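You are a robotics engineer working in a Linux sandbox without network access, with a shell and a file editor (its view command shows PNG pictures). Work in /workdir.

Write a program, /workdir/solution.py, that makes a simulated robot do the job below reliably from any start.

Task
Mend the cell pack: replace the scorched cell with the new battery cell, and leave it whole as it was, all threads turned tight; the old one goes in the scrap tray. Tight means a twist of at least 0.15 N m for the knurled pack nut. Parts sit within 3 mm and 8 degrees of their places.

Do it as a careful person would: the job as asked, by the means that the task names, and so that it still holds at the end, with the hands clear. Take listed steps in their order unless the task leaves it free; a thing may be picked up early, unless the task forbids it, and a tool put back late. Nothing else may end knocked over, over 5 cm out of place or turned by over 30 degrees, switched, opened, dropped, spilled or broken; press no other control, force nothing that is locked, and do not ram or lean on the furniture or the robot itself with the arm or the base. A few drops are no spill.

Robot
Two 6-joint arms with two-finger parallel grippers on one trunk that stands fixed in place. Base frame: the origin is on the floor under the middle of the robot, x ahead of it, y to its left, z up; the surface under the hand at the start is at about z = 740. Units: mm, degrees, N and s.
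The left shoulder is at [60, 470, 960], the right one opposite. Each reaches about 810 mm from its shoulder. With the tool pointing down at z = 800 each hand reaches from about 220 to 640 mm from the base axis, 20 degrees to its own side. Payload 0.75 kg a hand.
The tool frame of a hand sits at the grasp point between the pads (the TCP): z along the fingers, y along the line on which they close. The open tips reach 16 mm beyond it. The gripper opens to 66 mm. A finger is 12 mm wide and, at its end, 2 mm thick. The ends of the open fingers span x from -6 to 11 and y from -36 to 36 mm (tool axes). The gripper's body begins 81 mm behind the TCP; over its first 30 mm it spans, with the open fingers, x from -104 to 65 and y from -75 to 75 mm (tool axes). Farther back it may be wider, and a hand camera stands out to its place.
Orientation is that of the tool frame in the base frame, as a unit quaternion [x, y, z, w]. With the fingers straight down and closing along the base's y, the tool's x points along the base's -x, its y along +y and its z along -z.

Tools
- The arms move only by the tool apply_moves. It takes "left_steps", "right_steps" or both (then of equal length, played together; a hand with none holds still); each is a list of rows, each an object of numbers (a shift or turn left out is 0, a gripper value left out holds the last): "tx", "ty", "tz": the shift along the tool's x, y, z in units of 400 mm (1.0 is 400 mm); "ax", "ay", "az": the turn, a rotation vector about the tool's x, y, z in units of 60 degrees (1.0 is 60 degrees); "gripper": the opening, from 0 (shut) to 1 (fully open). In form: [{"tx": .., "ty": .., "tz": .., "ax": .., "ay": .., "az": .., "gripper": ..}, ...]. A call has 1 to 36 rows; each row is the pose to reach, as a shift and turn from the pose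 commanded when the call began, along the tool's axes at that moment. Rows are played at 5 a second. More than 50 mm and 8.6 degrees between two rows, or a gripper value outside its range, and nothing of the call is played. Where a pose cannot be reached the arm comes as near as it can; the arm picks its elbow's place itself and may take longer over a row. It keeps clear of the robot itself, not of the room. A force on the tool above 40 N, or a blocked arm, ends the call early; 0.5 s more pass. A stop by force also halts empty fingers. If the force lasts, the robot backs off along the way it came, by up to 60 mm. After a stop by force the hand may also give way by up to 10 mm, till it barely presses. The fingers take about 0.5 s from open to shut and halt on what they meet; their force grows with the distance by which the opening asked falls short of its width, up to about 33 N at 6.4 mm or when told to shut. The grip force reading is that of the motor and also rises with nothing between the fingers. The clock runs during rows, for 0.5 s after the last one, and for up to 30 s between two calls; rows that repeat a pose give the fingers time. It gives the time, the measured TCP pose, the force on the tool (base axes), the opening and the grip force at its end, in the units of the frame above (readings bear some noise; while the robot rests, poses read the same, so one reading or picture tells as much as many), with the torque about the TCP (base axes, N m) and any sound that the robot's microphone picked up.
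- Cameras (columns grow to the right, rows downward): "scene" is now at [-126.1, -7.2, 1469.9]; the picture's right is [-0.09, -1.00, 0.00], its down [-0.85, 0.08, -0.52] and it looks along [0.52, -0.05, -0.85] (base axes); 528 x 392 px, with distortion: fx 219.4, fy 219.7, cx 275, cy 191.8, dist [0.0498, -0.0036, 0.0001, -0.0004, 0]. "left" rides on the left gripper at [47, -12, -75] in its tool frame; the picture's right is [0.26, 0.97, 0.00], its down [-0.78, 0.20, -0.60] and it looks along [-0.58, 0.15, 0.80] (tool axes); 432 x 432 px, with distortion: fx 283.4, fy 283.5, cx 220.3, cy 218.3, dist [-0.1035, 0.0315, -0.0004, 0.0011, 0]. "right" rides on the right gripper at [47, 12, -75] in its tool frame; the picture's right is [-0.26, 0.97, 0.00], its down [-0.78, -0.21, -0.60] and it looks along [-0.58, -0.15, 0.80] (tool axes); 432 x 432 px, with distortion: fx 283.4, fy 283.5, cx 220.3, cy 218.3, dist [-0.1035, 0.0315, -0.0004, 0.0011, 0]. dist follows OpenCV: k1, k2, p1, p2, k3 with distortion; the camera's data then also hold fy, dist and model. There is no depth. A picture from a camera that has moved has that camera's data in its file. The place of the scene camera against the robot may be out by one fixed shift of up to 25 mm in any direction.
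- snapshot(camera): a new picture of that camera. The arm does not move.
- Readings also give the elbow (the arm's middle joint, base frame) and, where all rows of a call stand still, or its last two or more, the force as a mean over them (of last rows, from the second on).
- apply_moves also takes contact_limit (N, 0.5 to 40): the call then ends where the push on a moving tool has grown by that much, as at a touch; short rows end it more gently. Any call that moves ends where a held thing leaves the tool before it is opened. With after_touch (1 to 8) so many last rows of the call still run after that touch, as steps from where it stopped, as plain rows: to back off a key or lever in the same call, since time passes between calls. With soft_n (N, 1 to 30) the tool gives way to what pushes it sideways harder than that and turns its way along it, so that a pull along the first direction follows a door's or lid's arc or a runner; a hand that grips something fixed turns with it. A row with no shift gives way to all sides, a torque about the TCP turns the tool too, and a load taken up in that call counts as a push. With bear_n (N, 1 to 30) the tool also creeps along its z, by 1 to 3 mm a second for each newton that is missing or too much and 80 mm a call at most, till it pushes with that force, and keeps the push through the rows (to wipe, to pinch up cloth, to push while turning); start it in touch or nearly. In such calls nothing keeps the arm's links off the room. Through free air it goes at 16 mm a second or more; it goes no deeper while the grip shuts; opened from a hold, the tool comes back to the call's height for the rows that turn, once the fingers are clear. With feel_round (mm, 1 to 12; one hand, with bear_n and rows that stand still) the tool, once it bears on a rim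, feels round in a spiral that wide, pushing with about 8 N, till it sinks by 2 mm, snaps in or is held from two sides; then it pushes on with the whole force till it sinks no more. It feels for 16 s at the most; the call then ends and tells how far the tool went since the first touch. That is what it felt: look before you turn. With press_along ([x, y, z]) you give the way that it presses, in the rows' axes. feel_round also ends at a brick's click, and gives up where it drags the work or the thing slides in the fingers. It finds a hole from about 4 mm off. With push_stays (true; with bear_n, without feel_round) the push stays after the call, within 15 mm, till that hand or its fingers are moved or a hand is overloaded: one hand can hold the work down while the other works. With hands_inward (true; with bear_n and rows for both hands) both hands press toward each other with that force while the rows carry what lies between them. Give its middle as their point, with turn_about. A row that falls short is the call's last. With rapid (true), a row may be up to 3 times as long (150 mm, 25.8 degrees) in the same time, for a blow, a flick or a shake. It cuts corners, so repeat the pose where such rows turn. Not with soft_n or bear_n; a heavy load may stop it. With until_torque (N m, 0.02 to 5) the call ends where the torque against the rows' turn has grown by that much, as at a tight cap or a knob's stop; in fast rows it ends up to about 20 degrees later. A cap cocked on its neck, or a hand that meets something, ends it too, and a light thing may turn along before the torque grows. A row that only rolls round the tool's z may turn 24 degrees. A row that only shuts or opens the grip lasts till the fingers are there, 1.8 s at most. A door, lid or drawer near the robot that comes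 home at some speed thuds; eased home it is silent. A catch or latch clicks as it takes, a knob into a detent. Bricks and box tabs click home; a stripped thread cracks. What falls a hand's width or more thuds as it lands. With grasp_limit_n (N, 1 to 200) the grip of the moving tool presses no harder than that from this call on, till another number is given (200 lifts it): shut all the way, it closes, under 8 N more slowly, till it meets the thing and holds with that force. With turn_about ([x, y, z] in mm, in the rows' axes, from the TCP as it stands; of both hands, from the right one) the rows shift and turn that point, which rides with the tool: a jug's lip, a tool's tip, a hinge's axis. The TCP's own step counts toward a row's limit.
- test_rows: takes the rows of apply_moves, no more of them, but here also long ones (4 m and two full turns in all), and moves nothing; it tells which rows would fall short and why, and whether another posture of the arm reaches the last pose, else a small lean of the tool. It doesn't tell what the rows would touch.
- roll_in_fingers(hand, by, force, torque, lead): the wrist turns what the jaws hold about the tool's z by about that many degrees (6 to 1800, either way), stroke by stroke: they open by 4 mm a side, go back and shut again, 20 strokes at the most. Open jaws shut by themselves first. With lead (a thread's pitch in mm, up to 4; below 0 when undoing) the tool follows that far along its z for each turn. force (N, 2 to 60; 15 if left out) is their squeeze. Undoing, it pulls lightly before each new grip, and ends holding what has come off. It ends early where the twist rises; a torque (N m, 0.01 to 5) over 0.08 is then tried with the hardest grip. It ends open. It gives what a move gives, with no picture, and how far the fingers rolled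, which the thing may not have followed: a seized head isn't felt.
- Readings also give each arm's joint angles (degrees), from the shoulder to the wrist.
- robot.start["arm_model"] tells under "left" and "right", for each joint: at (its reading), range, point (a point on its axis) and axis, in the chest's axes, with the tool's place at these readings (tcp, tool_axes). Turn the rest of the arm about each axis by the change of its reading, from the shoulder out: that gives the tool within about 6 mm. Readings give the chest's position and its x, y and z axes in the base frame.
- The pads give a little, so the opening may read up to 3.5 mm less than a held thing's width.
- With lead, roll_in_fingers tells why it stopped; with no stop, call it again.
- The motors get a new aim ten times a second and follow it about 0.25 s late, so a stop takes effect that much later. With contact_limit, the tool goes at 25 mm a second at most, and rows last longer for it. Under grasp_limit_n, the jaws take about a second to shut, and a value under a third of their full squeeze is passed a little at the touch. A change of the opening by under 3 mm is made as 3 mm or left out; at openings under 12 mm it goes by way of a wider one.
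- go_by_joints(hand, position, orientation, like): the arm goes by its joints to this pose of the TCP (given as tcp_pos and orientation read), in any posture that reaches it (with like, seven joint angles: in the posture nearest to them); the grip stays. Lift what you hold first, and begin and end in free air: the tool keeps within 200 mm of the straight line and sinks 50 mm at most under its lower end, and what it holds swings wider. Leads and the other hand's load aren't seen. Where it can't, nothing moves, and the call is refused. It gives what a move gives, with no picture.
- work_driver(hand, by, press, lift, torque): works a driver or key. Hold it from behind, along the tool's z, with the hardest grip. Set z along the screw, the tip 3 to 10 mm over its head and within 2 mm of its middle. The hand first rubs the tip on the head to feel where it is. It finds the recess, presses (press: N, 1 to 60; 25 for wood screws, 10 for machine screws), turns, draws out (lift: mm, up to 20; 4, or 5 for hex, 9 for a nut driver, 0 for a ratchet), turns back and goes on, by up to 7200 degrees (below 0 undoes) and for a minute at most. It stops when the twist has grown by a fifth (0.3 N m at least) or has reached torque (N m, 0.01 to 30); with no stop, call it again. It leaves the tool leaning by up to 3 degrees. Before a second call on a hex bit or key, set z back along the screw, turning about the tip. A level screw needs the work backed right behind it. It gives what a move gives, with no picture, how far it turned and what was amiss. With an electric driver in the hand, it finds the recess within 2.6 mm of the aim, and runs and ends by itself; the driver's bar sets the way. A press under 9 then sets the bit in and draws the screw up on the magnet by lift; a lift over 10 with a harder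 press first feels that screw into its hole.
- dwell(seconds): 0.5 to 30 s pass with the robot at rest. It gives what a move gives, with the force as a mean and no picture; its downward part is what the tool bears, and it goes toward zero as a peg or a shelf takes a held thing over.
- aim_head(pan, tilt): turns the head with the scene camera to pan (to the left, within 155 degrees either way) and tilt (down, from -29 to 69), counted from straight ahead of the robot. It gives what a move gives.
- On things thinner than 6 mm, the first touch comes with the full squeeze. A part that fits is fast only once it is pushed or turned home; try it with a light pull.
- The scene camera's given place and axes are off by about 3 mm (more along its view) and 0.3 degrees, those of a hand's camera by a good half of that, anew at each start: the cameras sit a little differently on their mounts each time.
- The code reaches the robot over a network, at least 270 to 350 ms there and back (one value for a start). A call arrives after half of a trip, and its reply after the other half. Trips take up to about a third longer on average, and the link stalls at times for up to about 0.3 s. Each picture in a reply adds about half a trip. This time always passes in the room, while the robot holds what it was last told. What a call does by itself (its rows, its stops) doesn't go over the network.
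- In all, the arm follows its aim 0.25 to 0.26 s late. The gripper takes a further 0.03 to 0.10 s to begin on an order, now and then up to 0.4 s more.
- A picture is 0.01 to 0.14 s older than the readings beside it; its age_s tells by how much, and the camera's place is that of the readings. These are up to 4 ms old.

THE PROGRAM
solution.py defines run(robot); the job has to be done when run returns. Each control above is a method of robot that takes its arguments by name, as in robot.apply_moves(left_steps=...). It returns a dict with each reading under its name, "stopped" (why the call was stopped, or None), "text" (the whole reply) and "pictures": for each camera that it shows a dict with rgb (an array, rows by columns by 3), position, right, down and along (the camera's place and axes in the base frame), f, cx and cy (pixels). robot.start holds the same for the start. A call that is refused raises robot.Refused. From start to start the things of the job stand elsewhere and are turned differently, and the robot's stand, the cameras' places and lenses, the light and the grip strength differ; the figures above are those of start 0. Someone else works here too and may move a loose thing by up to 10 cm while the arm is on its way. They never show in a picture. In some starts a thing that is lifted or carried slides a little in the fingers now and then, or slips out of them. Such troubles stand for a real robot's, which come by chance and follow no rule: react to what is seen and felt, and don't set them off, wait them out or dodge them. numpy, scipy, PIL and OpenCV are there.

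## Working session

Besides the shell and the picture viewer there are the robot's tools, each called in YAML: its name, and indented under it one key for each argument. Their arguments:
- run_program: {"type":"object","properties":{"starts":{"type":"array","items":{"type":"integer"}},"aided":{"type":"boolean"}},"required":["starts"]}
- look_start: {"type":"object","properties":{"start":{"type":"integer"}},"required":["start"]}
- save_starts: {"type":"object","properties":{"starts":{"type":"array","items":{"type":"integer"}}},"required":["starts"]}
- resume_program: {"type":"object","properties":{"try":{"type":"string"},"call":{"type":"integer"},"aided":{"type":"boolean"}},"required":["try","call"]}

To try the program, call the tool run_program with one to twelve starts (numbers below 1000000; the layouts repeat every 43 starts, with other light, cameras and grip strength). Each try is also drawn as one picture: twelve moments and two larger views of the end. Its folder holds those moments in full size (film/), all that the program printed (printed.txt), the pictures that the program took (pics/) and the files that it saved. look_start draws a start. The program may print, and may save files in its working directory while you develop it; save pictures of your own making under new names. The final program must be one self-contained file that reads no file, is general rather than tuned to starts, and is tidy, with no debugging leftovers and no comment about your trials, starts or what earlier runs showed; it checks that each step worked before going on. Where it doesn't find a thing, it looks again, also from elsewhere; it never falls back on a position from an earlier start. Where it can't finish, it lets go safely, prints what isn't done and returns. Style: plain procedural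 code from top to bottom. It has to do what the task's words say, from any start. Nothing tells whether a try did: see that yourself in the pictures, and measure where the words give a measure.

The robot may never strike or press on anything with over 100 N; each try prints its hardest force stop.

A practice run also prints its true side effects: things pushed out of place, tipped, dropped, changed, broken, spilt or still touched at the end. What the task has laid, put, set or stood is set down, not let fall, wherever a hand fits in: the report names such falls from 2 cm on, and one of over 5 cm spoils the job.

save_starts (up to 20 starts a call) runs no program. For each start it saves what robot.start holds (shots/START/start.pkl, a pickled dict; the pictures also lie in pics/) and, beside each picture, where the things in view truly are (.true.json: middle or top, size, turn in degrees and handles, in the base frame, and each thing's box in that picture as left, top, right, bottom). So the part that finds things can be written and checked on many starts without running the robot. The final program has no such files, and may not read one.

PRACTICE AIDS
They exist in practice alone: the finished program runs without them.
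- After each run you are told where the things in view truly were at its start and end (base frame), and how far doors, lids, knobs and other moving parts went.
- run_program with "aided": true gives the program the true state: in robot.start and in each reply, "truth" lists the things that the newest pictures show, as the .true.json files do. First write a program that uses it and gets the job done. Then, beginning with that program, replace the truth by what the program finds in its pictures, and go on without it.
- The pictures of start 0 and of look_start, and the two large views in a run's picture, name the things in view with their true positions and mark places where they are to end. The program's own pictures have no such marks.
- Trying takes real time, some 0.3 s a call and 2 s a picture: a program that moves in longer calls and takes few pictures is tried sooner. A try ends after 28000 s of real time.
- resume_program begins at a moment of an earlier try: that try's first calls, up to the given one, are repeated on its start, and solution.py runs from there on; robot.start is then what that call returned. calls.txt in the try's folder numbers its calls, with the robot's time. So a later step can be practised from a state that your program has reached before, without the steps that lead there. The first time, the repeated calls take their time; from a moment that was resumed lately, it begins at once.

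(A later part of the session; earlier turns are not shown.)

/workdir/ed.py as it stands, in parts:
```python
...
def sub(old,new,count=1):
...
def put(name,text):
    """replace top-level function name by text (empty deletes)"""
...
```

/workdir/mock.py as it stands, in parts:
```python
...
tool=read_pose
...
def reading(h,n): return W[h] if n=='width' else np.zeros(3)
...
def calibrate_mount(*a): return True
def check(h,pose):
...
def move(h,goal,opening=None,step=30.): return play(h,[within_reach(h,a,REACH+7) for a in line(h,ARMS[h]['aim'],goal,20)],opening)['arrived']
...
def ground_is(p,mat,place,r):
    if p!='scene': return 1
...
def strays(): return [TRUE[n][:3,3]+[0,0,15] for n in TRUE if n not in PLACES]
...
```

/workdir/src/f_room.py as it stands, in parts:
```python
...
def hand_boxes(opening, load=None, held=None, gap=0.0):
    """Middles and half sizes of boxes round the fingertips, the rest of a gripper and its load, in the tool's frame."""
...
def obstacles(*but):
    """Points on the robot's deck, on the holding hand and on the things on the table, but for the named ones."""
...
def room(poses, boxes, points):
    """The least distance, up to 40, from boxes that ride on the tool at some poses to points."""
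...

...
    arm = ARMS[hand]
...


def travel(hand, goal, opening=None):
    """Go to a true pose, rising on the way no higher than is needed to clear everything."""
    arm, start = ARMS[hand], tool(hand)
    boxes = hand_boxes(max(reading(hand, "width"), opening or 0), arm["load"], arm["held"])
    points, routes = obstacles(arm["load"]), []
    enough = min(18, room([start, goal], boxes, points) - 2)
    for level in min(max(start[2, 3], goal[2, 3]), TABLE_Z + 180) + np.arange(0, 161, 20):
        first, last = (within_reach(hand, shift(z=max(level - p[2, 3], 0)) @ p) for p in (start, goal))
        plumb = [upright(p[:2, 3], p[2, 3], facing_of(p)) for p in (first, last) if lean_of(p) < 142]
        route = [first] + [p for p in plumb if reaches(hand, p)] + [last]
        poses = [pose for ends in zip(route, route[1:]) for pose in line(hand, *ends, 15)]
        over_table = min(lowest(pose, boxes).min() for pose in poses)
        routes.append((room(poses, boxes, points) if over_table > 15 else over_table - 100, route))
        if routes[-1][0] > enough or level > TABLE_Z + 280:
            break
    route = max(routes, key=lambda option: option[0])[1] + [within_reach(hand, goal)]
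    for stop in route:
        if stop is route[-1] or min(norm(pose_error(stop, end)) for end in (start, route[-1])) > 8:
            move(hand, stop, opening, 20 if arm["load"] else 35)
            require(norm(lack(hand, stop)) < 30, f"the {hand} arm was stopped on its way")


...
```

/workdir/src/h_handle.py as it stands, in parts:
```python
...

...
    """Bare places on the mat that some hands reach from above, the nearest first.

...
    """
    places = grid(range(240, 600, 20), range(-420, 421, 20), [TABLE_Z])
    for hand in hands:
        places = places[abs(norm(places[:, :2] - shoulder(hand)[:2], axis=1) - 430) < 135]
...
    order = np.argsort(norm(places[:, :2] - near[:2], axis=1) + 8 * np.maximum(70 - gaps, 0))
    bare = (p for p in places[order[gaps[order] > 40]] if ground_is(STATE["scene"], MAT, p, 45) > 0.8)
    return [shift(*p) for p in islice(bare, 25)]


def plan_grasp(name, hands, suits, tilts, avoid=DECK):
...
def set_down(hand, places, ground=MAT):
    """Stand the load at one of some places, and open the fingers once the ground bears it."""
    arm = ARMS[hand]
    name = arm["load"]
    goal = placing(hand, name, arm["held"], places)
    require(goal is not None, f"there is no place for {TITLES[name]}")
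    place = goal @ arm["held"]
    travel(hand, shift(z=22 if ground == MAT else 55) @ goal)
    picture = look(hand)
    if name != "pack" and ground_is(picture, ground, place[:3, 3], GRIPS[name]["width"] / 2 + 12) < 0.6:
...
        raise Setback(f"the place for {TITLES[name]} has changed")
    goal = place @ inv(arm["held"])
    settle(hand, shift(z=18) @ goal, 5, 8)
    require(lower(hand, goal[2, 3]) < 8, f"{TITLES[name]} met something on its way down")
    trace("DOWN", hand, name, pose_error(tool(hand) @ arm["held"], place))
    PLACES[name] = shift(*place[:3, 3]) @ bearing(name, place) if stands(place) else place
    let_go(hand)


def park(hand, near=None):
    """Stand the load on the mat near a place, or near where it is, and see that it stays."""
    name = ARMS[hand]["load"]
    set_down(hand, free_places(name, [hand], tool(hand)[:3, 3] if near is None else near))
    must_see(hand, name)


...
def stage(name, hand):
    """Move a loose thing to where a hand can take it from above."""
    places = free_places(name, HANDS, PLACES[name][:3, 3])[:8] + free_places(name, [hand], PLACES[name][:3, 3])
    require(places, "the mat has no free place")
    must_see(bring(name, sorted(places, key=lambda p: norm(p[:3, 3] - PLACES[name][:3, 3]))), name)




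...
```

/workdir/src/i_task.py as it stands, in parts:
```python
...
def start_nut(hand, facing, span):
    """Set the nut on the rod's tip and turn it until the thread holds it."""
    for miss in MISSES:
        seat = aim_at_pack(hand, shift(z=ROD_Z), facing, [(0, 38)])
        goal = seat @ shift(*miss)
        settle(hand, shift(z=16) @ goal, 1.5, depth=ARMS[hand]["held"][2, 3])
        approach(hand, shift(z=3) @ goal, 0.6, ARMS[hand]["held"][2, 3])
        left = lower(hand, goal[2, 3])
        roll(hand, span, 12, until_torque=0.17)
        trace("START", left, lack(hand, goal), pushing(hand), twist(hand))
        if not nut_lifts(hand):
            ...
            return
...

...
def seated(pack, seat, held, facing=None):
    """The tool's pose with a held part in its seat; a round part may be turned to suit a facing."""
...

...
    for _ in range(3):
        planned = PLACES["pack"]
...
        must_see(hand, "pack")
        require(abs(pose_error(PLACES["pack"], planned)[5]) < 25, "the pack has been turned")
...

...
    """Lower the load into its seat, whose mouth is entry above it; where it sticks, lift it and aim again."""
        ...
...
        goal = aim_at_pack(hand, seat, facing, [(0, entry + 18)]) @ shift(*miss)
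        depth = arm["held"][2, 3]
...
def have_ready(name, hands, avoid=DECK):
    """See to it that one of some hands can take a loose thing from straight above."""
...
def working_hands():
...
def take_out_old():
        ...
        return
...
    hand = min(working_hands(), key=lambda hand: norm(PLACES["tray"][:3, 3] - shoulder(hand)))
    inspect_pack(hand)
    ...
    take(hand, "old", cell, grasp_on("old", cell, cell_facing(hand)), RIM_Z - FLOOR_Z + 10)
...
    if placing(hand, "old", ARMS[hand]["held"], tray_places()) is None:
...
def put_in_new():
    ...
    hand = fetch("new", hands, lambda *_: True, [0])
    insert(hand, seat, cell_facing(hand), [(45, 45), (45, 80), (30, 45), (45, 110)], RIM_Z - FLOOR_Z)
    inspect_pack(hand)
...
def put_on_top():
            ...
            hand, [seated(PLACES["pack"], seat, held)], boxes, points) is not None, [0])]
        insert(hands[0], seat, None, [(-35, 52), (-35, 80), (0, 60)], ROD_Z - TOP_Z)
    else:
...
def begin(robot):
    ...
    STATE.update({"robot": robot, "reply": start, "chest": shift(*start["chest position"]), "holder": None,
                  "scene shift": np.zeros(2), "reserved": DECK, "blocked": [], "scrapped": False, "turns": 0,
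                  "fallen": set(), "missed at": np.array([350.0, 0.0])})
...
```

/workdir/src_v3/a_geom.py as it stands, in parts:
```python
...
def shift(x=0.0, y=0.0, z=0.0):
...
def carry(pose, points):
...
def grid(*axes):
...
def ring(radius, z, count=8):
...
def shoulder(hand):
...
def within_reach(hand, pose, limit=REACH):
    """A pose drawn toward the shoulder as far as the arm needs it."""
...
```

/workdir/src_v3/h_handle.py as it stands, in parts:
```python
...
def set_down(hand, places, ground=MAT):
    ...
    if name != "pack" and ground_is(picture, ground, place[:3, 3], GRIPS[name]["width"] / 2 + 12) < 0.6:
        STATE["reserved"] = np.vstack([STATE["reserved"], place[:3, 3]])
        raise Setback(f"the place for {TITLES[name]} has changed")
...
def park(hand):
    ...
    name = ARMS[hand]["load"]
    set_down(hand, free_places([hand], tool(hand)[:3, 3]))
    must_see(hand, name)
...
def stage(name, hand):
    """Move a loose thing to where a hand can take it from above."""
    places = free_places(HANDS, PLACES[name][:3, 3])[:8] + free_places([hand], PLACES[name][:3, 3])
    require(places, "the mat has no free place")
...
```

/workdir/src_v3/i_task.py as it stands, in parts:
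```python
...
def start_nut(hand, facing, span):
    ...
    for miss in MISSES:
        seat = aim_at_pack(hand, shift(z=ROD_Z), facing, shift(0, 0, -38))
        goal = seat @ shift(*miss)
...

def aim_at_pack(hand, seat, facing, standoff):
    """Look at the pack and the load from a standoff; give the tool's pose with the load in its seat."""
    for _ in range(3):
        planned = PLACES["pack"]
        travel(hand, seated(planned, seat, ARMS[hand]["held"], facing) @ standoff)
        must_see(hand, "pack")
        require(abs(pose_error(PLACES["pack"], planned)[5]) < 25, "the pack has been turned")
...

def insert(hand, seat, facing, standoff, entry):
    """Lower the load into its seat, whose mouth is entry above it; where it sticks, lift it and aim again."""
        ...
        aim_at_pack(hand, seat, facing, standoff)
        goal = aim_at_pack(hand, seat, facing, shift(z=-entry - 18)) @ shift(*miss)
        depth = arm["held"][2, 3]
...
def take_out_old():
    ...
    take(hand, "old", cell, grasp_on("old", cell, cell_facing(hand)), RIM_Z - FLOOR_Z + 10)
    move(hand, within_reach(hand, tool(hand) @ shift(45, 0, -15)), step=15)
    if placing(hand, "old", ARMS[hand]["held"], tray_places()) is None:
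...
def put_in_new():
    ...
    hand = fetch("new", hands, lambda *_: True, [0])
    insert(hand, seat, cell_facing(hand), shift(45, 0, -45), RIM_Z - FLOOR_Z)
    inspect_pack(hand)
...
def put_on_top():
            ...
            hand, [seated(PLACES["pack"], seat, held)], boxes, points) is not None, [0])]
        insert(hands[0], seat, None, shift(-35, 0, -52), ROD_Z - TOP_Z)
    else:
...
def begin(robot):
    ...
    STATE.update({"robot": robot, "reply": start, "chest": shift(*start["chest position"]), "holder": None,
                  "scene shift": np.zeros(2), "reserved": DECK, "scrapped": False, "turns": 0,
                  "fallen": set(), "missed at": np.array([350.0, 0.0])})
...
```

```bash
cd /workdir; cat > e1.py <<'EOF'
from ed import *
sub('''def travel(hand''','''def freest(hand, poses):
    """The first of some poses beside the pack that leaves a hand and its load room, or else the one with the most."""
    arm = ARMS[hand]
    boxes, points = hand_boxes(reading(hand, "width"), arm["load"], arm["held"]), obstacles(arm["load"], "pack")
    return max(poses, key=lambda pose: min(room([pose], boxes, points), 12))


def travel(hand''')
sub('''        travel(hand, seated(planned, seat, ARMS[hand]["held"], facing) @ standoff)
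''','''        travel(hand, freest(hand, [seated(planned, seat, ARMS[hand]["held"], facing) @ shift(x, 0, -z) for x, z in standoffs]))
''')
sub('''def aim_at_pack(hand, seat, facing, standoff):
    """Look at the pack and the load from a standoff; give the tool's pose with the load in its seat."""''','''def aim_at_pack(hand, seat, facing, standoffs):
    """Look at the pack and the load from a standoff (aside, above); give the tool's pose with the load in its seat."""''')
sub('facing, shift(0, 0, -38))','facing, [(0, 38)])')
sub('def insert(hand, seat, facing, standoff, entry):','def insert(hand, seat, facing, standoffs, entry):')
sub('        aim_at_pack(hand, seat, facing, standoff)\n','        aim_at_pack(hand, seat, facing, standoffs)\n')
sub('shift(z=-entry - 18)) @','[(0, entry + 18)]) @')
sub('shift(45, 0, -45), RIM_Z','[(45, 45), (45, 80), (30, 45), (45, 110)], RIM_Z')
sub('shift(-35, 0, -52), ROD_Z','[(-35, 52), (-35, 80), (0, 60)], ROD_Z')
sub('move(hand, within_reach(hand, tool(hand) @ shift(45, 0, -15)), step=15)','move(hand, within_reach(hand, freest(hand, [tool(hand) @ shift(x, 0, -15) for x in (35, 22, 10)])), step=15)')
put('free_places','''
def free_places(name, hands, near):
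    """Bare places on the mat that some hands reach from above, the nearest first.

    What stays there while the pack is held keeps out of the holding hand's way.
    """
    places = grid(range(240, 600, 20), range(-420, 421, 20), [TABLE_Z])
    for hand in hands:
        places = places[abs(norm(places[:, :2] - shoulder(hand)[:2], axis=1) - 430) < 135]
    taken = np.vstack([obstacles(*[arm["load"] for arm in ARMS.values()]), *STATE["blocked"]])
    gaps = cKDTree(taken[:, :2]).query(places[:, :2])[0]
    if "nut" in FITTED or name in ("nut", "old"):
        gaps = np.minimum(gaps, cKDTree(STATE["reserved"][:, :2]).query(places[:, :2])[0] - 20)
    order = np.argsort(norm(places[:, :2] - near[:2], axis=1) + 8 * np.maximum(70 - gaps, 0))
    bare = (p for p in places[order[gaps[order] > 40]] if ground_is(STATE["scene"], MAT, p, 45) > 0.8)
    return [shift(*p) for p in islice(bare, 25)]
''')
sub('''STATE["reserved"] = np.vstack([STATE["reserved"], place[:3, 3]])''','''STATE["blocked"].append(place[:3, 3])''')
sub('''"reserved": DECK, "scrapped"''','''"reserved": DECK, "blocked": [], "scrapped"''')
sub('free_places([hand]','free_places(name, [hand]',0)
sub('free_places(HANDS','free_places(name, HANDS',0)
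sub('''    hand = min(working_hands(), key=lambda hand: norm(PLACES["tray"]''','''    have_ready("new", working_hands())
    hand = min(working_hands(), key=lambda hand: norm(PLACES["tray"]''')
EOF
python3 e1.py; sed -i "s/^def calibrate_mount/def pushing(h): return 10*(h==STATE['holder'])\ndef calibrate_mount/" mock.py
python3 - <<'EOF'
s=open('/workdir/mock.py').read()
s=s.replace("""    return ((place+np.vstack([ring(k*r,0,12) for k in(.3,.65,1)]))[:,0]>222).mean()""","""    P=place+np.vstack([ring(k*r,0,12) for k in(.3,.65,1)])
    return ((P[:,0]>222)&~(abs(carry(inv(TRUE['tray']),P)[:,:2])<[75,60]).all(1)&~((abs(carry(inv(TRUE['leaflet']),P)[:,:2]-[0,150])<[217,150]).all(1) if 'leaflet' in TRUE else np.zeros(36,bool))).mean()""")
open('/workdir/mock.py','w').write(s)
EOF
time python3 mock.py "range(280)" | cut -c1-230;  python3 mock.py "range(1000,1400)" | cut -c1-200
```

```text
0 [262, 131] l:top l:old l:new l:top l:nut l:old (-4, 'hand', 6, 'left', ['put_on_nut', 'start_nut', 'roll']) []
1 [332, -8] l:new r:top r:old r:new r:top r:nut (-4, 'hand', 6, 'right', ['put_on_nut', 'start_nut', 'roll']) []
2 [363, 88] l:new l:top l:old l:new l:top l:nut r:old (-4, 'hand', 6, 'left', ['put_on_nut', 'start_nut', 'roll']) []
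3 [327, 57] l:pack l:top l:old l:new l:top l:nut l:old (-4, 'hand', 6, 'left', ['put_on_nut', 'start_nut', 'roll']) []
4 [436, -21] r:pack r:top r:old r:new r:top r:nut (-4, 'hand', 6, 'right', ['put_on_nut', 'start_nut', 'roll']) []
5 [309, 252] l:pack l:top l:old l:new l:top l:nut l:old (-4, 'hand', 6, 'left', ['put_on_nut', 'start_nut', 'roll']) []
6 [328, 24] l:top r:old r:new l:top r:nut (-4, 'hand', 6, 'right', ['put_on_nut', 'start_nut', 'roll']) []
7 [357, 40] l:top l:old l:new l:top l:nut r:old (-4, 'hand', 6, 'left', ['put_on_nut', 'start_nut', 'roll']) []
8 [381, 106] l:pack l:top l:new l:old l:new l:top l:nut l:old (-4, 'deck', 3, 'left', ['set_down', 'travel', 'move']) []
9 [263, 119] l:pack l:top l:old l:new l:top l:nut (-4, 'hand', 6, 'left', ['put_on_nut', 'start_nut', 'roll']) []
10 [460, -108] r:top r:old r:new r:top r:nut (-4, 'hand', 6, 'right', ['put_on_nut', 'start_nut', 'roll']) []
11 [264, -3] r:new r:top r:old r:new r:top r:nut (-4, 'hand', 6, 'right', ['put_on_nut', 'start_nut', 'roll']) []
12 [311, 217] l:pack l:top l:new l:old l:new l:top l:nut (-4, 'hand', 6, 'left', ['put_on_nut', 'start_nut', 'roll']) []
13 [409, -46] l:new r:top r:old r:new r:top r:nut (-4, 'hand', 6, 'right', ['put_on_nut', 'start_nut', 'roll']) []
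14 [291, -24] r:top l:old l:new r:top l:nut (-4, 'hand', 6, 'left', ['put_on_nut', 'start_nut', 'roll']) []
15 [436, -118] r:top r:old r:new r:top r:nut (-4, 'hand', 6, 'right', ['put_on_nut', 'start_nut', 'roll']) []
16 [430, 77] l:top l:old l:new l:top l:nut r:old (-4, 'hand', 6, 'left', ['put_on_nut', 'start_nut', 'roll']) []
17 [383, 94] r:new l:top l:old l:new l:top l:nut r:old (-4, 'hand', 6, 'left', ['put_on_nut', 'start_nut', 'roll']) []
18 [287, 95] l:top r:new l:old l:new l:top l:nut l:old (-4, 'hand', 6, 'left', ['put_on_nut', 'start_nut', 'roll']) []
19 [403, 63] l:pack l:new l:top l:old l:new l:top l:nut l:old (-4, 'hand', 6, 'left', ['put_on_nut', 'start_nut', 'roll']) []
20 [305, 47] l:top r:old l:new l:top l:nut (-4, 'hand', 6, 'left', ['put_on_nut', 'start_nut', 'roll']) []
21 [324, -82] r:top r:old r:new r:top r:nut (-4, 'hand', 6, 'right', ['put_on_nut', 'start_nut', 'roll']) []
22 [438, 67] l:pack l:top l:old l:new l:top l:nut r:old (-4, 'hand', 6, 'left', ['put_on_nut', 'start_nut', 'roll']) []
23 [438, -8] r:pack r:top r:old r:new r:top r:nut (-4, 'hand', 6, 'right', ['put_on_nut', 'start_nut', 'roll']) []
24 [360, -54] r:top l:new r:old r:new r:top r:nut (-4, 'hand', 6, 'right', ['put_on_nut', 'start_nut', 'roll']) []
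25 [417, 67] l:top l:old l:new l:top l:nut r:old (-4, 'hand', 6, 'left', ['put_on_nut', 'start_nut', 'roll']) []
26 [334, 55] l:top l:old l:new l:top l:nut r:old (-4, 'hand', 6, 'left', ['put_on_nut', 'start_nut', 'roll']) []
27 [424, -43] r:top l:new r:old r:new r:top r:nut (-4, 'hand', 6, 'right', ['put_on_nut', 'start_nut', 'roll']) []
28 [485, 56] l:pack r:new l:top l:old l:new l:top l:nut r:old (-4, 'hand', 6, 'left', ['put_on_nut', 'start_nut', 'roll']) []
29 [242, 70] l:new l:top r:old l:new l:top l:nut (-4, 'hand', 6, 'left', ['put_on_nut', 'start_nut', 'roll']) []
30 [410, 112] l:new l:top l:old l:new l:top l:nut l:old r:old (-4, 'hand', 6, 'left', ['put_on_nut', 'start_nut', 'roll']) []
31 [263, 55] l:top r:old l:new l:top l:nut (-4, 'hand', 6, 'left', ['put_on_nut', 'start_nut', 'roll']) []
32 [354, -13] r:top r:old r:new r:top r:nut (-4, 'hand', 6, 'right', ['put_on_nut', 'start_nut', 'roll']) []
33 [359, 23] l:top r:old l:new l:top l:nut r:nut r:old (-4, 'hand', 6, 'right', ['put_on_nut', 'start_nut', 'roll']) []
34 [382, 14] l:pack l:top l:new l:old l:new l:top l:nut r:old (-4, 'hand', 6, 'left', ['put_on_nut', 'start_nut', 'roll']) []
35 [337, 99] l:top l:old l:new l:top l:nut r:old (-4, 'hand', 6, 'left', ['put_on_nut', 'start_nut', 'roll']) []
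36 [445, 82] l:new l:top l:old l:new l:top l:nut r:old (-4, 'hand', 6, 'left', ['put_on_nut', 'start_nut', 'roll']) []
37 [433, 82] l:top l:old l:new l:top l:nut r:old (-4, 'hand', 6, 'left', ['put_on_nut', 'start_nut', 'roll']) []
38 [397, 43] l:top l:old l:new l:top l:nut l:old (-4, 'hand', 6, 'left', ['put_on_nut', 'start_nut', 'roll']) []
39 [319, 72] l:pack l:top l:old l:new l:top l:nut l:old (-4, 'hand', 6, 'left', ['put_on_nut', 'start_nut', 'roll']) []
40 [277, 110] l:top l:old l:new l:top l:nut l:old (-4, 'hand', 6, 'left', ['put_on_nut', 'start_nut', 'roll']) []
41 [342, -34] r:top l:new r:old r:new r:top r:nut (-4, 'hand', 6, 'right', ['put_on_nut', 'start_nut', 'roll']) []
42 [365, 81] l:new l:top l:old l:new l:top l:nut r:old (-4, 'hand', 6, 'left', ['put_on_nut', 'start_nut', 'roll']) []
43 [308, 17] l:top r:old l:new l:top r:nut (-4, 'hand', 6, 'right', ['put_on_nut', 'start_nut', 'roll']) []
44 [425, -4] r:pack r:top r:old r:new r:top r:nut (-4, 'hand', 6, 'right', ['put_on_nut', 'start_nut', 'roll']) []
45 [319, 265] l:pack l:top l:old l:new l:top l:nut l:old (-4, 'hand', 6, 'left', ['put_on_nut', 'start_nut', 'roll']) []
46 [327, 15] l:top r:old r:new l:top r:nut (-4, 'hand', 6, 'right', ['put_on_nut', 'start_nut', 'roll']) []
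47 [318, 11] l:top r:old l:new l:top l:nut (-4, 'hand', 6, 'left', ['put_on_nut', 'start_nut', 'roll']) []
48 [409, 109] l:top l:old l:new l:top l:nut l:old (-4, 'hand', 6, 'left', ['put_on_nut', 'start_nut', 'roll']) []
49 [311, 140] l:top l:old l:new l:top l:nut l:old (-4, 'hand', 6, 'left', ['put_on_nut', 'start_nut', 'roll']) []
50 [432, -74] r:top r:old r:new r:top r:nut (-4, 'hand', 6, 'right', ['put_on_nut', 'start_nut', 'roll']) []
51 [289, -9] r:top r:old l:new r:top r:nut (-4, 'hand', 6, 'right', ['put_on_nut', 'start_nut', 'roll']) []
52 [322, 210] l:new l:top l:old l:new l:top l:nut l:old (-4, 'hand', 6, 'left', ['put_on_nut', 'start_nut', 'roll']) []
53 [390, -68] r:top l:new r:old r:new r:top r:nut (-4, 'hand', 6, 'right', ['put_on_nut', 'start_nut', 'roll']) []
54 [325, -34] r:top l:old l:new r:top r:nut r:nut (-4, 'hand', 6, 'right', ['put_on_nut', 'start_nut', 'roll']) []
55 [433, -126] r:top r:old r:new r:top r:nut (-4, 'hand', 6, 'right', ['put_on_nut', 'start_nut', 'roll']) []
56 [444, 118] r:new l:top l:old l:new l:top l:nut r:old (-4, 'hand', 6, 'left', ['put_on_nut', 'start_nut', 'roll']) []
57 [409, 97] l:top r:new l:old l:new l:top l:nut r:old (-4, 'hand', 6, 'left', ['put_on_nut', 'start_nut', 'roll']) []
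58 [259, 79] l:pack l:top r:old r:new l:top l:nut r:old (-4, 'hand', 6, 'left', ['put_on_nut', 'start_nut', 'roll']) []
59 [402, 44] l:top l:old l:new l:top l:nut r:old (-4, 'hand', 6, 'left', ['put_on_nut', 'start_nut', 'roll']) []
60 [279, 21] l:top r:old l:new l:top l:nut (-4, 'hand', 6, 'left', ['put_on_nut', 'start_nut', 'roll']) []
61 [301, -117] r:top r:old r:new r:top r:nut (-4, 'hand', 6, 'right', ['put_on_nut', 'start_nut', 'roll']) []
62 [429, 48] l:pack l:new l:top l:old l:new l:top l:nut r:old (-4, 'hand', 6, 'left', ['put_on_nut', 'start_nut', 'roll']) []
63 [436, 15] l:pack l:top l:old l:new l:top l:nut r:old (-4, 'hand', 6, 'left', ['put_on_nut', 'start_nut', 'roll']) []
64 [372, -27] l:new r:top r:old r:new r:top r:nut (-4, 'hand', 6, 'right', ['put_on_nut', 'start_nut', 'roll']) []
65 [422, 80] l:top l:old l:new l:top l:nut r:old (-4, 'hand', 6, 'left', ['put_on_nut', 'start_nut', 'roll']) []
66 [344, 77] l:top l:old l:new l:top l:nut r:old (-4, 'hand', 6, 'left', ['put_on_nut', 'start_nut', 'roll']) []
67 [416, -14] r:pack r:top l:new r:old r:new r:top r:nut (-4, 'hand', 6, 'right', ['put_on_nut', 'start_nut', 'roll']) []
68 [439, 59] l:new l:top l:old l:new l:top l:nut r:old (-4, 'hand', 6, 'left', ['put_on_nut', 'start_nut', 'roll']) []
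69 [261, 59] r:new l:top r:old l:new l:top r:nut (-4, 'hand', 6, 'right', ['put_on_nut', 'start_nut', 'roll']) []
70 [401, 140] r:new l:top l:old l:new l:top l:nut r:old (-4, 'hand', 6, 'left', ['put_on_nut', 'start_nut', 'roll']) []
71 [261, 65] l:top l:old l:new l:top l:nut (-4, 'hand', 6, 'left', ['put_on_nut', 'start_nut', 'roll']) []
72 [320, -40] r:top r:old r:new r:top r:nut (-4, 'hand', 6, 'right', ['put_on_nut', 'start_nut', 'roll']) []
73 [364, 29] l:top l:old l:new l:top l:nut r:old (-4, 'hand', 6, 'left', ['put_on_nut', 'start_nut', 'roll']) []
74 [377, -3] r:top r:old r:new r:top r:nut (-4, 'hand', 6, 'right', ['put_on_nut', 'start_nut', 'roll']) []
75 [345, 109] l:top l:old l:new l:top l:nut l:old (-4, 'hand', 6, 'left', ['put_on_nut', 'start_nut', 'roll']) []
76 [413, 64] l:new l:top l:old l:new l:top l:nut r:old (-4, 'hand', 6, 'left', ['put_on_nut', 'start_nut', 'roll']) []
77 [400, 95] l:top l:old l:new l:top l:nut r:old (-4, 'hand', 6, 'left', ['put_on_nut', 'start_nut', 'roll']) []
78 [375, 57] l:top l:old l:new l:top l:nut r:old (-4, 'hand', 6, 'left', ['put_on_nut', 'start_nut', 'roll']) []
79 [282, 83] l:top l:old l:new l:top l:nut l:old (-4, 'hand', 6, 'left', ['put_on_nut', 'start_nut', 'roll']) []
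80 [238, 107] l:top l:old l:new l:top l:nut l:old (-4, 'hand', 6, 'left', ['put_on_nut', 'start_nut', 'roll']) []
81 [342, 16] l:new l:top r:old l:new l:top r:nut (-4, 'hand', 6, 'right', ['put_on_nut', 'start_nut', 'roll']) []
82 [343, 75] l:new l:top l:old l:new l:top l:nut l:old (-4, 'hand', 6, 'left', ['put_on_nut', 'start_nut', 'roll']) []
83 [334, 36] l:top r:old l:new l:top r:nut (-4, 'hand', 6, 'right', ['put_on_nut', 'start_nut', 'roll']) []
84 [418, -49] r:top r:old r:new r:top r:nut (-4, 'hand', 6, 'right', ['put_on_nut', 'start_nut', 'roll']) []
85 [290, 250] l:pack l:top l:old l:new l:top l:nut l:old (-4, 'hand', 6, 'left', ['put_on_nut', 'start_nut', 'roll']) []
86 [335, 26] l:top r:old r:new l:top r:nut (-4, 'hand', 6, 'right', ['put_on_nut', 'start_nut', 'roll']) []
87 [388, 26] l:top l:old l:new l:top l:nut r:old (-4, 'hand', 6, 'left', ['put_on_nut', 'start_nut', 'roll']) []
88 [389, 98] l:pack l:top l:old l:new l:top l:nut l:old (-4, 'hand', 6, 'left', ['put_on_nut', 'start_nut', 'roll']) []
89 [268, 137] l:pack l:top l:old l:new l:top l:nut l:old (-4, 'hand', 6, 'left', ['put_on_nut', 'start_nut', 'roll']) []
90 [438, -79] r:top r:old r:new r:top r:nut (-4, 'hand', 6, 'right', ['put_on_nut', 'start_nut', 'roll']) []
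91 [257, -7] r:new r:top r:old r:new r:top r:nut (-4, 'hand', 6, 'right', ['put_on_nut', 'start_nut', 'roll']) []
92 [294, 208] l:top l:old l:new l:top l:nut (-4, 'hand', 6, 'left', ['put_on_nut', 'start_nut', 'roll']) []
93 [421, -34] l:new r:top r:old r:new r:top r:nut (-4, 'hand', 6, 'right', ['put_on_nut', 'start_nut', 'roll']) []
94 [301, -27] r:top l:old l:new r:top l:nut (-4, 'hand', 6, 'left', ['put_on_nut', 'start_nut', 'roll']) []
95 [438, -128] r:new r:top r:old r:new r:top r:nut (-4, 'hand', 6, 'right', ['put_on_nut', 'start_nut', 'roll']) []
96 [393, 68] l:new l:top l:old l:new l:top l:nut r:old (-4, 'hand', 6, 'left', ['put_on_nut', 'start_nut', 'roll']) []
97 [363, 68] l:new l:top l:old l:new l:top l:nut r:old (-4, 'hand', 6, 'left', ['put_on_nut', 'start_nut', 'roll']) []
98 [280, 106] l:pack l:top r:new l:old l:new l:top l:nut l:old (-4, 'hand', 6, 'left', ['put_on_nut', 'start_nut', 'roll']) []
99 [416, 27] l:top l:old l:new l:top l:nut r:old (-4, 'hand', 6, 'left', ['put_on_nut', 'start_nut', 'roll']) []
100 [315, 27] l:top r:old l:new l:top l:nut r:old (-4, 'hand', 6, 'left', ['put_on_nut', 'start_nut', 'roll']) []
101 [338, -88] r:top r:old r:new r:top r:nut (-4, 'hand', 6, 'right', ['put_on_nut', 'start_nut', 'roll']) []
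102 [437, 90] l:new l:top l:old l:new l:top l:nut r:old (-4, 'hand', 6, 'left', ['put_on_nut', 'start_nut', 'roll']) []
103 [423, -20] r:pack r:top r:old r:new r:top r:nut (-4, 'hand', 6, 'right', ['put_on_nut', 'start_nut', 'roll']) []
104 [359, -53] r:top l:new r:old r:new r:top r:nut (-4, 'hand', 6, 'right', ['put_on_nut', 'start_nut', 'roll']) []
105 [415, 62] l:top l:old l:new l:top l:nut r:old (-4, 'hand', 6, 'left', ['put_on_nut', 'start_nut', 'roll']) []
106 [356, 49] l:top l:old l:new l:top l:nut r:old (-4, 'hand', 6, 'left', ['put_on_nut', 'start_nut', 'roll']) []
107 [412, -11] r:pack r:top l:new r:old r:new r:top r:nut (-4, 'hand', 6, 'right', ['put_on_nut', 'start_nut', 'roll']) []
108 [485, 56] l:pack r:new l:top l:old l:new l:top l:nut r:old (-4, 'hand', 6, 'left', ['put_on_nut', 'start_nut', 'roll']) []
109 [237, 68] l:top r:old l:new l:top r:nut (-4, 'hand', 6, 'right', ['put_on_nut', 'start_nut', 'roll']) []
110 [409, 85] l:new l:top l:old l:new l:top l:nut r:old (-4, 'hand', 6, 'left', ['put_on_nut', 'start_nut', 'roll']) []
111 [249, 58] l:new l:top r:old l:new l:top r:nut (-4, 'hand', 6, 'right', ['put_on_nut', 'start_nut', 'roll']) []
112 [358, -31] r:top r:old r:new r:top r:nut (-4, 'hand', 6, 'right', ['put_on_nut', 'start_nut', 'roll']) []
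113 [371, 32] l:pack l:top l:old l:new l:top l:nut r:old (-4, 'hand', 6, 'left', ['put_on_nut', 'start_nut', 'roll']) []
114 [399, 37] l:pack r:new l:top l:old l:new l:top l:nut r:old (-4, 'hand', 6, 'left', ['put_on_nut', 'start_nut', 'roll']) []
115 [355, 99] l:top l:old l:new l:top l:nut r:old (-4, 'hand', 6, 'left', ['put_on_nut', 'start_nut', 'roll']) []
116 [411, 79] r:new l:top l:old l:new l:top l:nut r:old (-4, 'hand', 6, 'left', ['put_on_nut', 'start_nut', 'roll']) []
117 [442, 62] l:top l:old l:new l:top l:nut r:old (-4, 'hand', 6, 'left', ['put_on_nut', 'start_nut', 'roll']) []
118 [357, 50] l:top l:old l:new l:top l:nut r:old (-4, 'hand', 6, 'left', ['put_on_nut', 'start_nut', 'roll']) []
119 [314, 74] l:pack l:top l:old l:new l:top l:nut l:old (-4, 'hand', 6, 'left', ['put_on_nut', 'start_nut', 'roll']) []
120 [247, 166] l:pack l:top l:old l:new l:top l:nut l:old (-4, 'hand', 6, 'left', ['put_on_nut', 'start_nut', 'roll']) []
121 [310, 21] l:top r:old l:new l:top r:nut (-4, 'hand', 6, 'right', ['put_on_nut', 'start_nut', 'roll']) []
122 [358, 84] l:new l:top l:old l:new l:top l:nut l:old (-4, 'hand', 6, 'left', ['put_on_nut', 'start_nut', 'roll']) []
123 [330, 75] l:pack l:top l:old l:new l:top l:nut l:old (-4, 'hand', 6, 'left', ['put_on_nut', 'start_nut', 'roll']) []
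124 [412, -4] r:pack r:top r:old r:new r:top r:nut (-4, 'hand', 6, 'right', ['put_on_nut', 'start_nut', 'roll']) []
125 [323, 242] l:pack l:top l:old l:new l:top l:nut (-4, 'hand', 6, 'left', ['put_on_nut', 'start_nut', 'roll']) []
126 [345, -3] r:top r:old r:new r:top r:nut (-4, 'hand', 6, 'right', ['put_on_nut', 'start_nut', 'roll']) []
127 [347, 5] l:top r:old l:new l:top l:nut (-4, 'hand', 6, 'left', ['put_on_nut', 'start_nut', 'roll']) []
128 [392, 136] l:top l:old l:new l:top l:nut r:old (-4, 'hand', 6, 'left', ['put_on_nut', 'start_nut', 'roll']) []
129 [258, 130] l:top l:old l:new l:top l:nut (-4, 'hand', 6, 'left', ['put_on_nut', 'start_nut', 'roll']) []
130 [436, -81] r:top r:old r:new r:top r:nut (-4, 'hand', 6, 'right', ['put_on_nut', 'start_nut', 'roll']) []
< truncated lines 132-578 >
...ut_on_nut', 'start_nut', 'roll']) []
1297 [388, 41] r:new l:top <top@2 [440 148]> l:old l:new l:top l:nut r:old (-4, 'hand', 6, 'left', ['put_on_nut', 'start_nut', 'roll']) []
1298 [269, 101] l:pack l:top r:new l:old l:new <top@5 [389  45]> l:top l:nut l:old (-4, 'hand', 6, 'left', ['put_on_nut', 'start_nut', 'roll']) []
1299 [404, 53] l:pack l:new l:top l:old l:new l:top l:nut r:old (-4, 'hand', 6, 'left', ['put_on_nut', 'start_nut', 'roll']) []
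1300 [274, 42] l:top r:old l:new <top@5 [378 164]> l:top l:nut (-4, 'hand', 6, 'left', ['put_on_nut', 'start_nut', 'roll']) ["the pack's top is not where it was"]
1301 [317, -98] r:top <top@2 [284  50]> r:old r:new r:top r:nut (-4, 'hand', 6, 'right', ['put_on_nut', 'start_nut', 'roll']) []
1302 [440, 79] l:pack l:top l:old l:new l:top l:nut r:old (-4, 'hand', 6, 'left', ['put_on_nut', 'start_nut', 'roll']) []
1303 [442, -24] r:pack r:top <top@2 [ 252 -194]> r:old r:new r:top r:nut (-4, 'hand', 6, 'right', ['put_on_nut', 'start_nut', 'roll']) []
1304 [350, -24] r:top l:new r:old r:new r:top r:nut (-4, 'hand', 6, 'right', ['put_on_nut', 'start_nut', 'roll']) []
1305 [432, 67] l:top <top@2 [267  60]> l:old l:new r:top l:top l:nut r:old (-9, 'old', 5, 'right', ['fetch', 'take', 'back_off']) ["the pack's top is not where it was"]
1306 [361, 51] l:top l:old l:new l:top l:nut r:old (-4, 'hand', 6, 'left', ['put_on_nut', 'start_nut', 'roll']) []
1307 [418, -30] r:top l:new r:old r:new r:top r:nut (-4, 'hand', 6, 'right', ['put_on_nut', 'start_nut', 'roll']) []
1308 [485, 56] l:pack r:new l:top l:old l:new l:top l:nut r:old (-4, 'hand', 6, 'left', ['put_on_nut', 'start_nut', 'roll']) []
1309 [248, 78] l:top <top@2 [241 -52]> l:old l:new (-2, 'hand', 1, 'left', ['take_off_nut', 'unscrew', 'roll']) ['NOT DONE', "no hand can get at the pack's top"]
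1310 [441, 78] l:new l:top <top@2 [339 115]> l:old l:new l:top l:nut r:old (-4, 'hand', 6, 'left', ['put_on_nut', 'start_nut', 'roll']) []
1311 [244, 57] l:top r:old l:new l:top l:nut r:nut (-4, 'hand', 6, 'right', ['put_on_nut', 'start_nut', 'roll']) []
1312 [436, 9] l:pack l:top <top@2 [290  -8]> r:new l:old l:new l:top l:nut r:old (-4, 'hand', 6, 'left', ['put_on_nut', 'start_nut', 'roll']) []
1313 [363, 33] l:top l:old l:new l:top l:nut r:old (-4, 'hand', 6, 'left', ['put_on_nut', 'start_nut', 'roll']) []
1314 [409, 72] l:top <top@2 [337 -19]> r:new l:old l:new l:top l:nut r:old (-4, 'hand', 6, 'left', ['put_on_nut', 'start_nut', 'roll']) []
1315 [343, 111] l:top <top@2 [340 -16]> l:old l:new l:top l:nut r:old (-4, 'hand', 6, 'left', ['put_on_nut', 'start_nut', 'roll']) []
1316 [413, 75] l:new l:top l:old l:new <top@5 [279 154]> l:top l:nut r:old (-4, 'hand', 6, 'left', ['put_on_nut', 'start_nut', 'roll']) []
1317 [406, 61] l:top l:old l:new l:top l:nut r:old (-4, 'hand', 6, 'left', ['put_on_nut', 'start_nut', 'roll']) []
1318 [403, 77] l:pack l:top <top@2 [248  34]> l:old l:new l:top l:top l:nut r:old (-4, 'hand', 6, 'left', ['put_on_nut', 'start_nut', 'roll']) ["the pack's top is not where it was"]
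1319 [289, 70] l:pack l:top <top@2 [426 150]> l:old l:new l:top l:nut l:old (-4, 'hand', 6, 'left', ['put_on_nut', 'start_nut', 'roll']) []
1320 [271, 120] l:pack l:top l:new l:old l:new l:top l:nut <old@7 [457  76]> l:old (-4, 'hand', 6, 'left', ['put_on_nut', 'start_nut', 'roll']) []
1321 [333, -53] r:top l:new r:old r:new r:top r:nut (-4, 'hand', 6, 'right', ['put_on_nut', 'start_nut', 'roll']) []
1322 [360, 94] l:new l:top l:old l:new l:top l:nut l:old (-4, 'hand', 6, 'left', ['put_on_nut', 'start_nut', 'roll']) []
1323 [325, 51] l:pack l:top l:old l:new l:top l:nut <old@7 [247 185]> l:old (-4, 'hand', 6, 'left', ['put_on_nut', 'start_nut', 'roll']) []
1324 [426, -13] r:pack r:top r:old <old@3 [ 326 -213]> r:new r:top r:nut r:old (-4, 'hand', 6, 'right', ['put_on_nut', 'start_nut', 'roll']) ['the scorched cell is beside the tray']
1325 [288, 277] l:pack l:top l:old <old@3 [466  43]> l:new l:top l:nut l:old (-4, 'hand', 6, 'left', ['put_on_nut', 'start_nut', 'roll']) []
1326 [325, 35] l:top r:old r:new l:top r:nut (-4, 'hand', 6, 'right', ['put_on_nut', 'start_nut', 'roll']) []
1327 [382, 37] l:top l:old l:new l:top l:nut r:old (-4, 'hand', 6, 'left', ['put_on_nut', 'start_nut', 'roll']) []
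1328 [388, 99] l:top l:old l:new l:top l:nut (-4, 'hand', 6, 'left', ['put_on_nut', 'start_nut', 'roll']) []
1329 [245, 133] l:pack l:top l:old l:new l:top l:nut l:old (-4, 'hand', 6, 'left', ['put_on_nut', 'start_nut', 'roll']) []
1330 [421, -92] r:top r:old r:new r:top r:nut (-4, 'hand', 6, 'right', ['put_on_nut', 'start_nut', 'roll']) []
1331 [301, -5] r:top r:old r:new r:top r:nut (-4, 'hand', 6, 'right', ['put_on_nut', 'start_nut', 'roll']) []
1332 [296, 197] l:pack l:top l:old l:new l:top l:nut l:old (-4, 'hand', 6, 'left', ['put_on_nut', 'start_nut', 'roll']) []
1333 [409, -37] r:top l:new r:old r:new r:top r:nut (-4, 'hand', 6, 'right', ['put_on_nut', 'start_nut', 'roll']) []
1334 [264, -36] r:top l:old l:new r:top r:nut r:nut (-4, 'hand', 6, 'right', ['put_on_nut', 'start_nut', 'roll']) []
1335 [441, -105] r:top r:old <old@3 [ 390 -308]> r:new r:top r:nut r:old (-4, 'hand', 6, 'right', ['put_on_nut', 'start_nut', 'roll']) ['the scorched cell has fallen out of the tray']
1336 [426, 99] l:top l:old l:new l:top l:nut r:old (-4, 'hand', 6, 'left', ['put_on_nut', 'start_nut', 'roll']) []
1337 [355, 144] l:top r:new l:old <old@3 [272 195]> l:new l:top l:nut r:old (-4, 'hand', 6, 'left', ['put_on_nut', 'start_nut', 'roll']) []
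1338 [270, 101] l:top r:new l:old l:new l:top l:nut <old@7 [398  46]> l:old (-4, 'hand', 6, 'left', ['put_on_nut', 'start_nut', 'roll']) []
1339 [395, 62] l:pack l:new l:top l:old l:new l:top l:nut r:old (-4, 'hand', 6, 'left', ['put_on_nut', 'start_nut', 'roll']) []
1340 [281, 65] l:top l:old <old@3 [247 254]> l:new l:top l:nut l:old r:old (-4, 'hand', 6, 'left', ['put_on_nut', 'start_nut', 'roll']) []
1341 [344, -86] r:top r:old <old@3 [ 404 -296]> r:new r:top r:nut r:old (-4, 'hand', 6, 'right', ['put_on_nut', 'start_nut', 'roll']) ['the scorched cell has fallen out of the tray']
1342 [429, 53] l:top l:old <old@3 [333 -48]> l:new l:top l:nut r:old (-4, 'hand', 6, 'left', ['put_on_nut', 'start_nut', 'roll']) []
1343 [438, 15] l:pack l:top l:old l:new l:top l:nut r:old (-4, 'hand', 6, 'left', ['put_on_nut', 'start_nut', 'roll']) []
1344 [349, -75] r:top l:new r:old r:new r:top r:nut (-4, 'hand', 6, 'right', ['put_on_nut', 'start_nut', 'roll']) []
1345 [364, 78] l:top l:old l:new l:top l:nut r:old (-4, 'hand', 6, 'left', ['put_on_nut', 'start_nut', 'roll']) []
1346 [323, 78] l:top l:old <old@3 [274 118]> l:new l:top l:nut l:old (-4, 'hand', 6, 'left', ['put_on_nut', 'start_nut', 'roll']) []
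1347 [419, -64] r:top l:new r:old r:new r:top r:nut (-4, 'hand', 6, 'right', ['put_on_nut', 'start_nut', 'roll']) []
1348 [429, 35] r:new l:top l:old l:new l:top l:nut r:old (-4, 'hand', 6, 'left', ['put_on_nut', 'start_nut', 'roll']) []
1349 [260, 60] l:top r:old l:new l:top r:nut (-4, 'hand', 6, 'right', ['put_on_nut', 'start_nut', 'roll']) []
1350 [422, 137] r:new l:top l:old <old@3 [281  66]> l:new l:top l:nut r:old (-4, 'hand', 6, 'left', ['put_on_nut', 'start_nut', 'roll']) []
1351 [237, 79] l:top l:old l:new l:top l:nut (-4, 'hand', 6, 'left', ['put_on_nut', 'start_nut', 'roll']) []
1352 [368, -4] r:top r:old r:new r:top r:nut l:nut (-4, 'hand', 6, 'left', ['put_on_nut', 'start_nut', 'roll']) []
1353 [348, 50] l:top l:old <old@3 [234 175]> l:new l:top l:nut l:old (-4, 'hand', 6, 'left', ['put_on_nut', 'start_nut', 'roll']) []
1354 [367, 28] l:top r:new l:old l:new l:top l:nut <old@7 [217 175]> r:old (-4, 'hand', 6, 'left', ['put_on_nut', 'start_nut', 'roll']) []
1355 [327, 90] l:top l:old l:new l:top l:nut <old@7 [490  56]> r:old (-4, 'hand', 6, 'left', ['put_on_nut', 'start_nut', 'roll']) []
1356 [403, 66] l:new l:top l:old l:new l:top l:nut r:old (-4, 'hand', 6, 'left', ['put_on_nut', 'start_nut', 'roll']) []
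1357 [435, 65] l:top l:old l:new l:top l:nut r:old (-4, 'hand', 6, 'left', ['put_on_nut', 'start_nut', 'roll']) []
1358 [414, 51] l:pack l:top l:old l:new l:top l:nut <old@7 [229 181]> l:old (-4, 'hand', 6, 'left', ['put_on_nut', 'start_nut', 'roll']) ['the scorched cell is not where it was']
1359 [315, 61] l:pack l:top r:old l:new l:top r:nut (-4, 'hand', 6, 'right', ['put_on_nut', 'start_nut', 'roll']) []
1360 [252, 143] <pack@1 [308 178]> l:pack l:top l:old l:new l:top l:nut l:old (-4, 'hand', 6, 'left', ['put_on_nut', 'start_nut', 'roll']) ['the pack is not where it was']
1361 [326, -5] l:new r:top <pack@3 [343 -38]> r:old r:new r:top r:nut (-4, 'hand', 6, 'right', ['put_on_nut', 'start_nut', 'roll']) []
1362 [374, 106] l:new l:top l:old l:new l:top <pack@6 [409 121]> l:nut l:old (-4, 'hand', 6, 'left', ['put_on_nut', 'start_nut', 'roll']) ['the pack is not where it was']
1363 [305, 91] l:pack <pack@1 [353 122]> l:top l:old l:new l:top l:nut l:old l:pack (-4, 'hand', 6, 'left', ['put_on_nut', 'start_nut', 'roll']) ['the pack is not where it was']
1364 [422, -23] r:top r:old r:new r:top <pack@6 [430 -74]> r:nut r:nut (-4, 'hand', 6, 'right', ['put_on_nut', 'start_nut', 'roll']) ['the pack is not where it was']
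1365 [302, 241] l:pack <pack@1 [329 315]> l:pack l:top l:old l:new l:top l:nut l:old (-4, 'hand', 6, 'left', ['put_on_nut', 'start_nut', 'roll']) ['the pack is not where it was']
1366 [332, 0] <pack@1 [352 -47]> r:new r:top r:old r:new r:top r:nut (-4, 'hand', 6, 'right', ['put_on_nut', 'start_nut', 'roll']) ['the pack is not where it was']
1367 [380, 32] l:top <pack@3 [321  48]> l:old l:new l:top l:nut l:nut r:old (-4, 'hand', 6, 'left', ['put_on_nut', 'start_nut', 'roll']) []
1368 [397, 78] <pack@1 [309 117]> l:pack l:new l:top l:old l:new l:top l:nut l:old (-4, 'hand', 6, 'left', ['put_on_nut', 'start_nut', 'roll']) ['the pack is not where it was']
1369 [246, 107] <pack@1 [264  51]> l:pack l:top l:old l:new l:top l:nut l:old (-4, 'hand', 6, 'left', ['put_on_nut', 'start_nut', 'roll']) []
1370 [430, -100] r:new <pack@2 [ 398 -114]> r:top r:old r:new r:top r:nut (-4, 'hand', 6, 'right', ['put_on_nut', 'start_nut', 'roll']) ['the pack is not where it was']
1371 [243, -29] l:new r:top r:old r:new r:top r:nut (-4, 'hand', 6, 'right', ['put_on_nut', 'start_nut', 'roll']) []
1372 [310, 222] l:pack l:top l:old l:new l:top <pack@6 [259 228]> l:nut l:old l:pack (-4, 'hand', 6, 'left', ['put_on_nut', 'start_nut', 'roll']) ['the pack is not where it was']
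1373 [437, -58] l:new <pack@1 [433 -94]> r:top r:old r:new r:top r:nut (-4, 'hand', 6, 'right', ['put_on_nut', 'start_nut', 'roll']) ['the pack is not where it was']
1374 [289, -42] r:top <pack@3 [360 -59]> l:new r:old r:new r:top r:nut r:nut l:old (-4, 'hand', 6, 'right', ['put_on_nut', 'start_nut', 'roll']) ['the pack is not where it was']
1375 [394, -113] r:new <pack@2 [349 -35]> r:top r:old r:new r:top r:nut (-4, 'hand', 6, 'right', ['put_on_nut', 'start_nut', 'roll']) ['the pack is not where it was']
1376 [435, 112] l:top <pack@3 [340 129]> l:old l:new l:top l:old l:nut r:old (-4, 'hand', 6, 'left', ['put_on_nut', 'start_nut', 'roll']) []
1377 [357, 81] l:new l:top <pack@3 [408  61]> l:old l:new l:top l:nut r:old (-4, 'hand', 6, 'left', ['put_on_nut', 'start_nut', 'roll']) ['the pack is not where it was']
1378 [305, 85] l:pack l:top r:new <pack@3 [286  64]> l:old l:new l:top l:nut (-4, 'hand', 6, 'left', ['put_on_nut', 'start_nut', 'roll']) []
1379 [425, 48] <pack@1 [356  50]> l:new l:top l:old l:new l:top l:nut r:old (-4, 'hand', 6, 'left', ['put_on_nut', 'start_nut', 'roll']) ['the pack is not where it was']
1380 [277, 31] l:top r:old l:new l:top l:nut (-4, 'hand', 6, 'left', ['put_on_nut', 'start_nut', 'roll']) []
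1381 [320, -61] r:top <pack@3 [403 -10]> r:old r:new r:top r:nut (-4, 'hand', 6, 'right', ['put_on_nut', 'start_nut', 'roll']) ['the pack is not where it was']
1382 [436, 91] l:new l:top <pack@3 [449  60]> l:old l:new l:top l:nut l:old (-4, 'hand', 6, 'left', ['put_on_nut', 'start_nut', 'roll']) []
1383 [428, 2] r:pack <pack@1 [399  20]> l:new l:top l:old l:new l:top l:nut r:old (-4, 'hand', 6, 'left', ['put_on_nut', 'start_nut', 'roll']) []
1384 [372, -46] <pack@2 [403 -50]> r:top l:new r:old r:new r:top r:nut (-4, 'hand', 6, 'right', ['put_on_nut', 'start_nut', 'roll']) ['the pack is not where it was']
1385 [422, 89] <pack@1 [369 165]> l:new l:top l:old l:new l:top l:nut r:old (-4, 'hand', 6, 'left', ['put_on_nut', 'start_nut', 'roll']) ['the pack is not where it was']
1386 [317, 76] <pack@1 [335 120]> l:top l:old l:new l:top l:nut r:old (-4, 'hand', 6, 'left', ['put_on_nut', 'start_nut', 'roll']) ['the pack is not where it was']
1387 [404, -18] r:top l:new <pack@3 [465  -8]> (-2, 'hand', 1, 'right', ['take_off_nut', 'unscrew', 'roll']) ['NOT DONE', 'no hand reaches the pack from above', 'the pack is not where it was']
1388 [443, 57] l:new l:top <pack@3 [414  67]> l:old l:new l:top l:nut r:old (-4, 'hand', 6, 'left', ['put_on_nut', 'start_nut', 'roll']) ['the pack is not where it was']
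1389 [251, 56] r:new l:top <pack@3 [291  65]> r:old l:new l:top l:old l:nut l:nut (-4, 'hand', 6, 'left', ['put_on_nut', 'start_nut', 'roll']) []
1390 [410, 105] l:new <pack@2 [372 169]> l:top l:old l:new l:top l:nut r:old (-4, 'hand', 6, 'left', ['put_on_nut', 'start_nut', 'roll']) ['the pack is not where it was']
1391 [274, 82] <pack@1 [319 126]> l:top l:old l:new l:top l:nut l:old (-4, 'hand', 6, 'left', ['put_on_nut', 'start_nut', 'roll']) ['the pack is not where it was']
1392 [368, -10] <pack@2 [299  59]> l:top r:new l:old l:new l:top l:nut l:nut r:old (-4, 'hand', 6, 'left', ['put_on_nut', 'start_nut', 'roll']) ['the pack is not where it was']
1393 [388, 13] <pack@1 [335  42]> l:top l:old l:new l:top l:nut l:old (-4, 'hand', 6, 'left', ['put_on_nut', 'start_nut', 'roll']) ['the pack is not where it was']
1394 [381, 43] l:top r:new <pack@3 [404 -22]> l:old r:old r:new r:top l:nut r:nut r:nut (-4, 'hand', 6, 'right', ['put_on_nut', 'start_nut', 'roll']) ['no hand can get at the nut', 'reach', "the scorc
1395 [308, 112] l:top <pack@3 [247  82]> l:old l:new l:top l:nut r:old (-6, 'deck', 6, 'right', ['clear_hands', 'release_pack', 'back_off']) ['the pack is not where it was']
1396 [438, 105] r:new l:top l:old l:new <pack@4 [518  72]> (-2, 'hand', 1, 'left', ['take_off_nut', 'unscrew', 'roll']) ['NOT DONE', 'no hand reaches the pack from above']
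1397 [434, 117] <pack@1 [468 149]> l:top l:old l:new l:top l:nut r:old (-4, 'hand', 6, 'left', ['put_on_nut', 'start_nut', 'roll']) ['the pack is not where it was']
1398 [391, 46] l:pack <pack@1 [362  78]> l:top l:old l:new l:top l:nut l:old l:pack (-4, 'hand', 6, 'left', ['put_on_nut', 'start_nut', 'roll']) []
1399 [338, 90] <pack@1 [300 157]> l:top l:new l:old l:new l:top l:nut l:old (-4, 'hand', 6, 'left', ['put_on_nut', 'start_nut', 'roll']) ['the pack is not where it was']
failed 5 of 400 takes 6.3275
real	2m37.178s
user	5m2.437s
sys	0m2.558s
```

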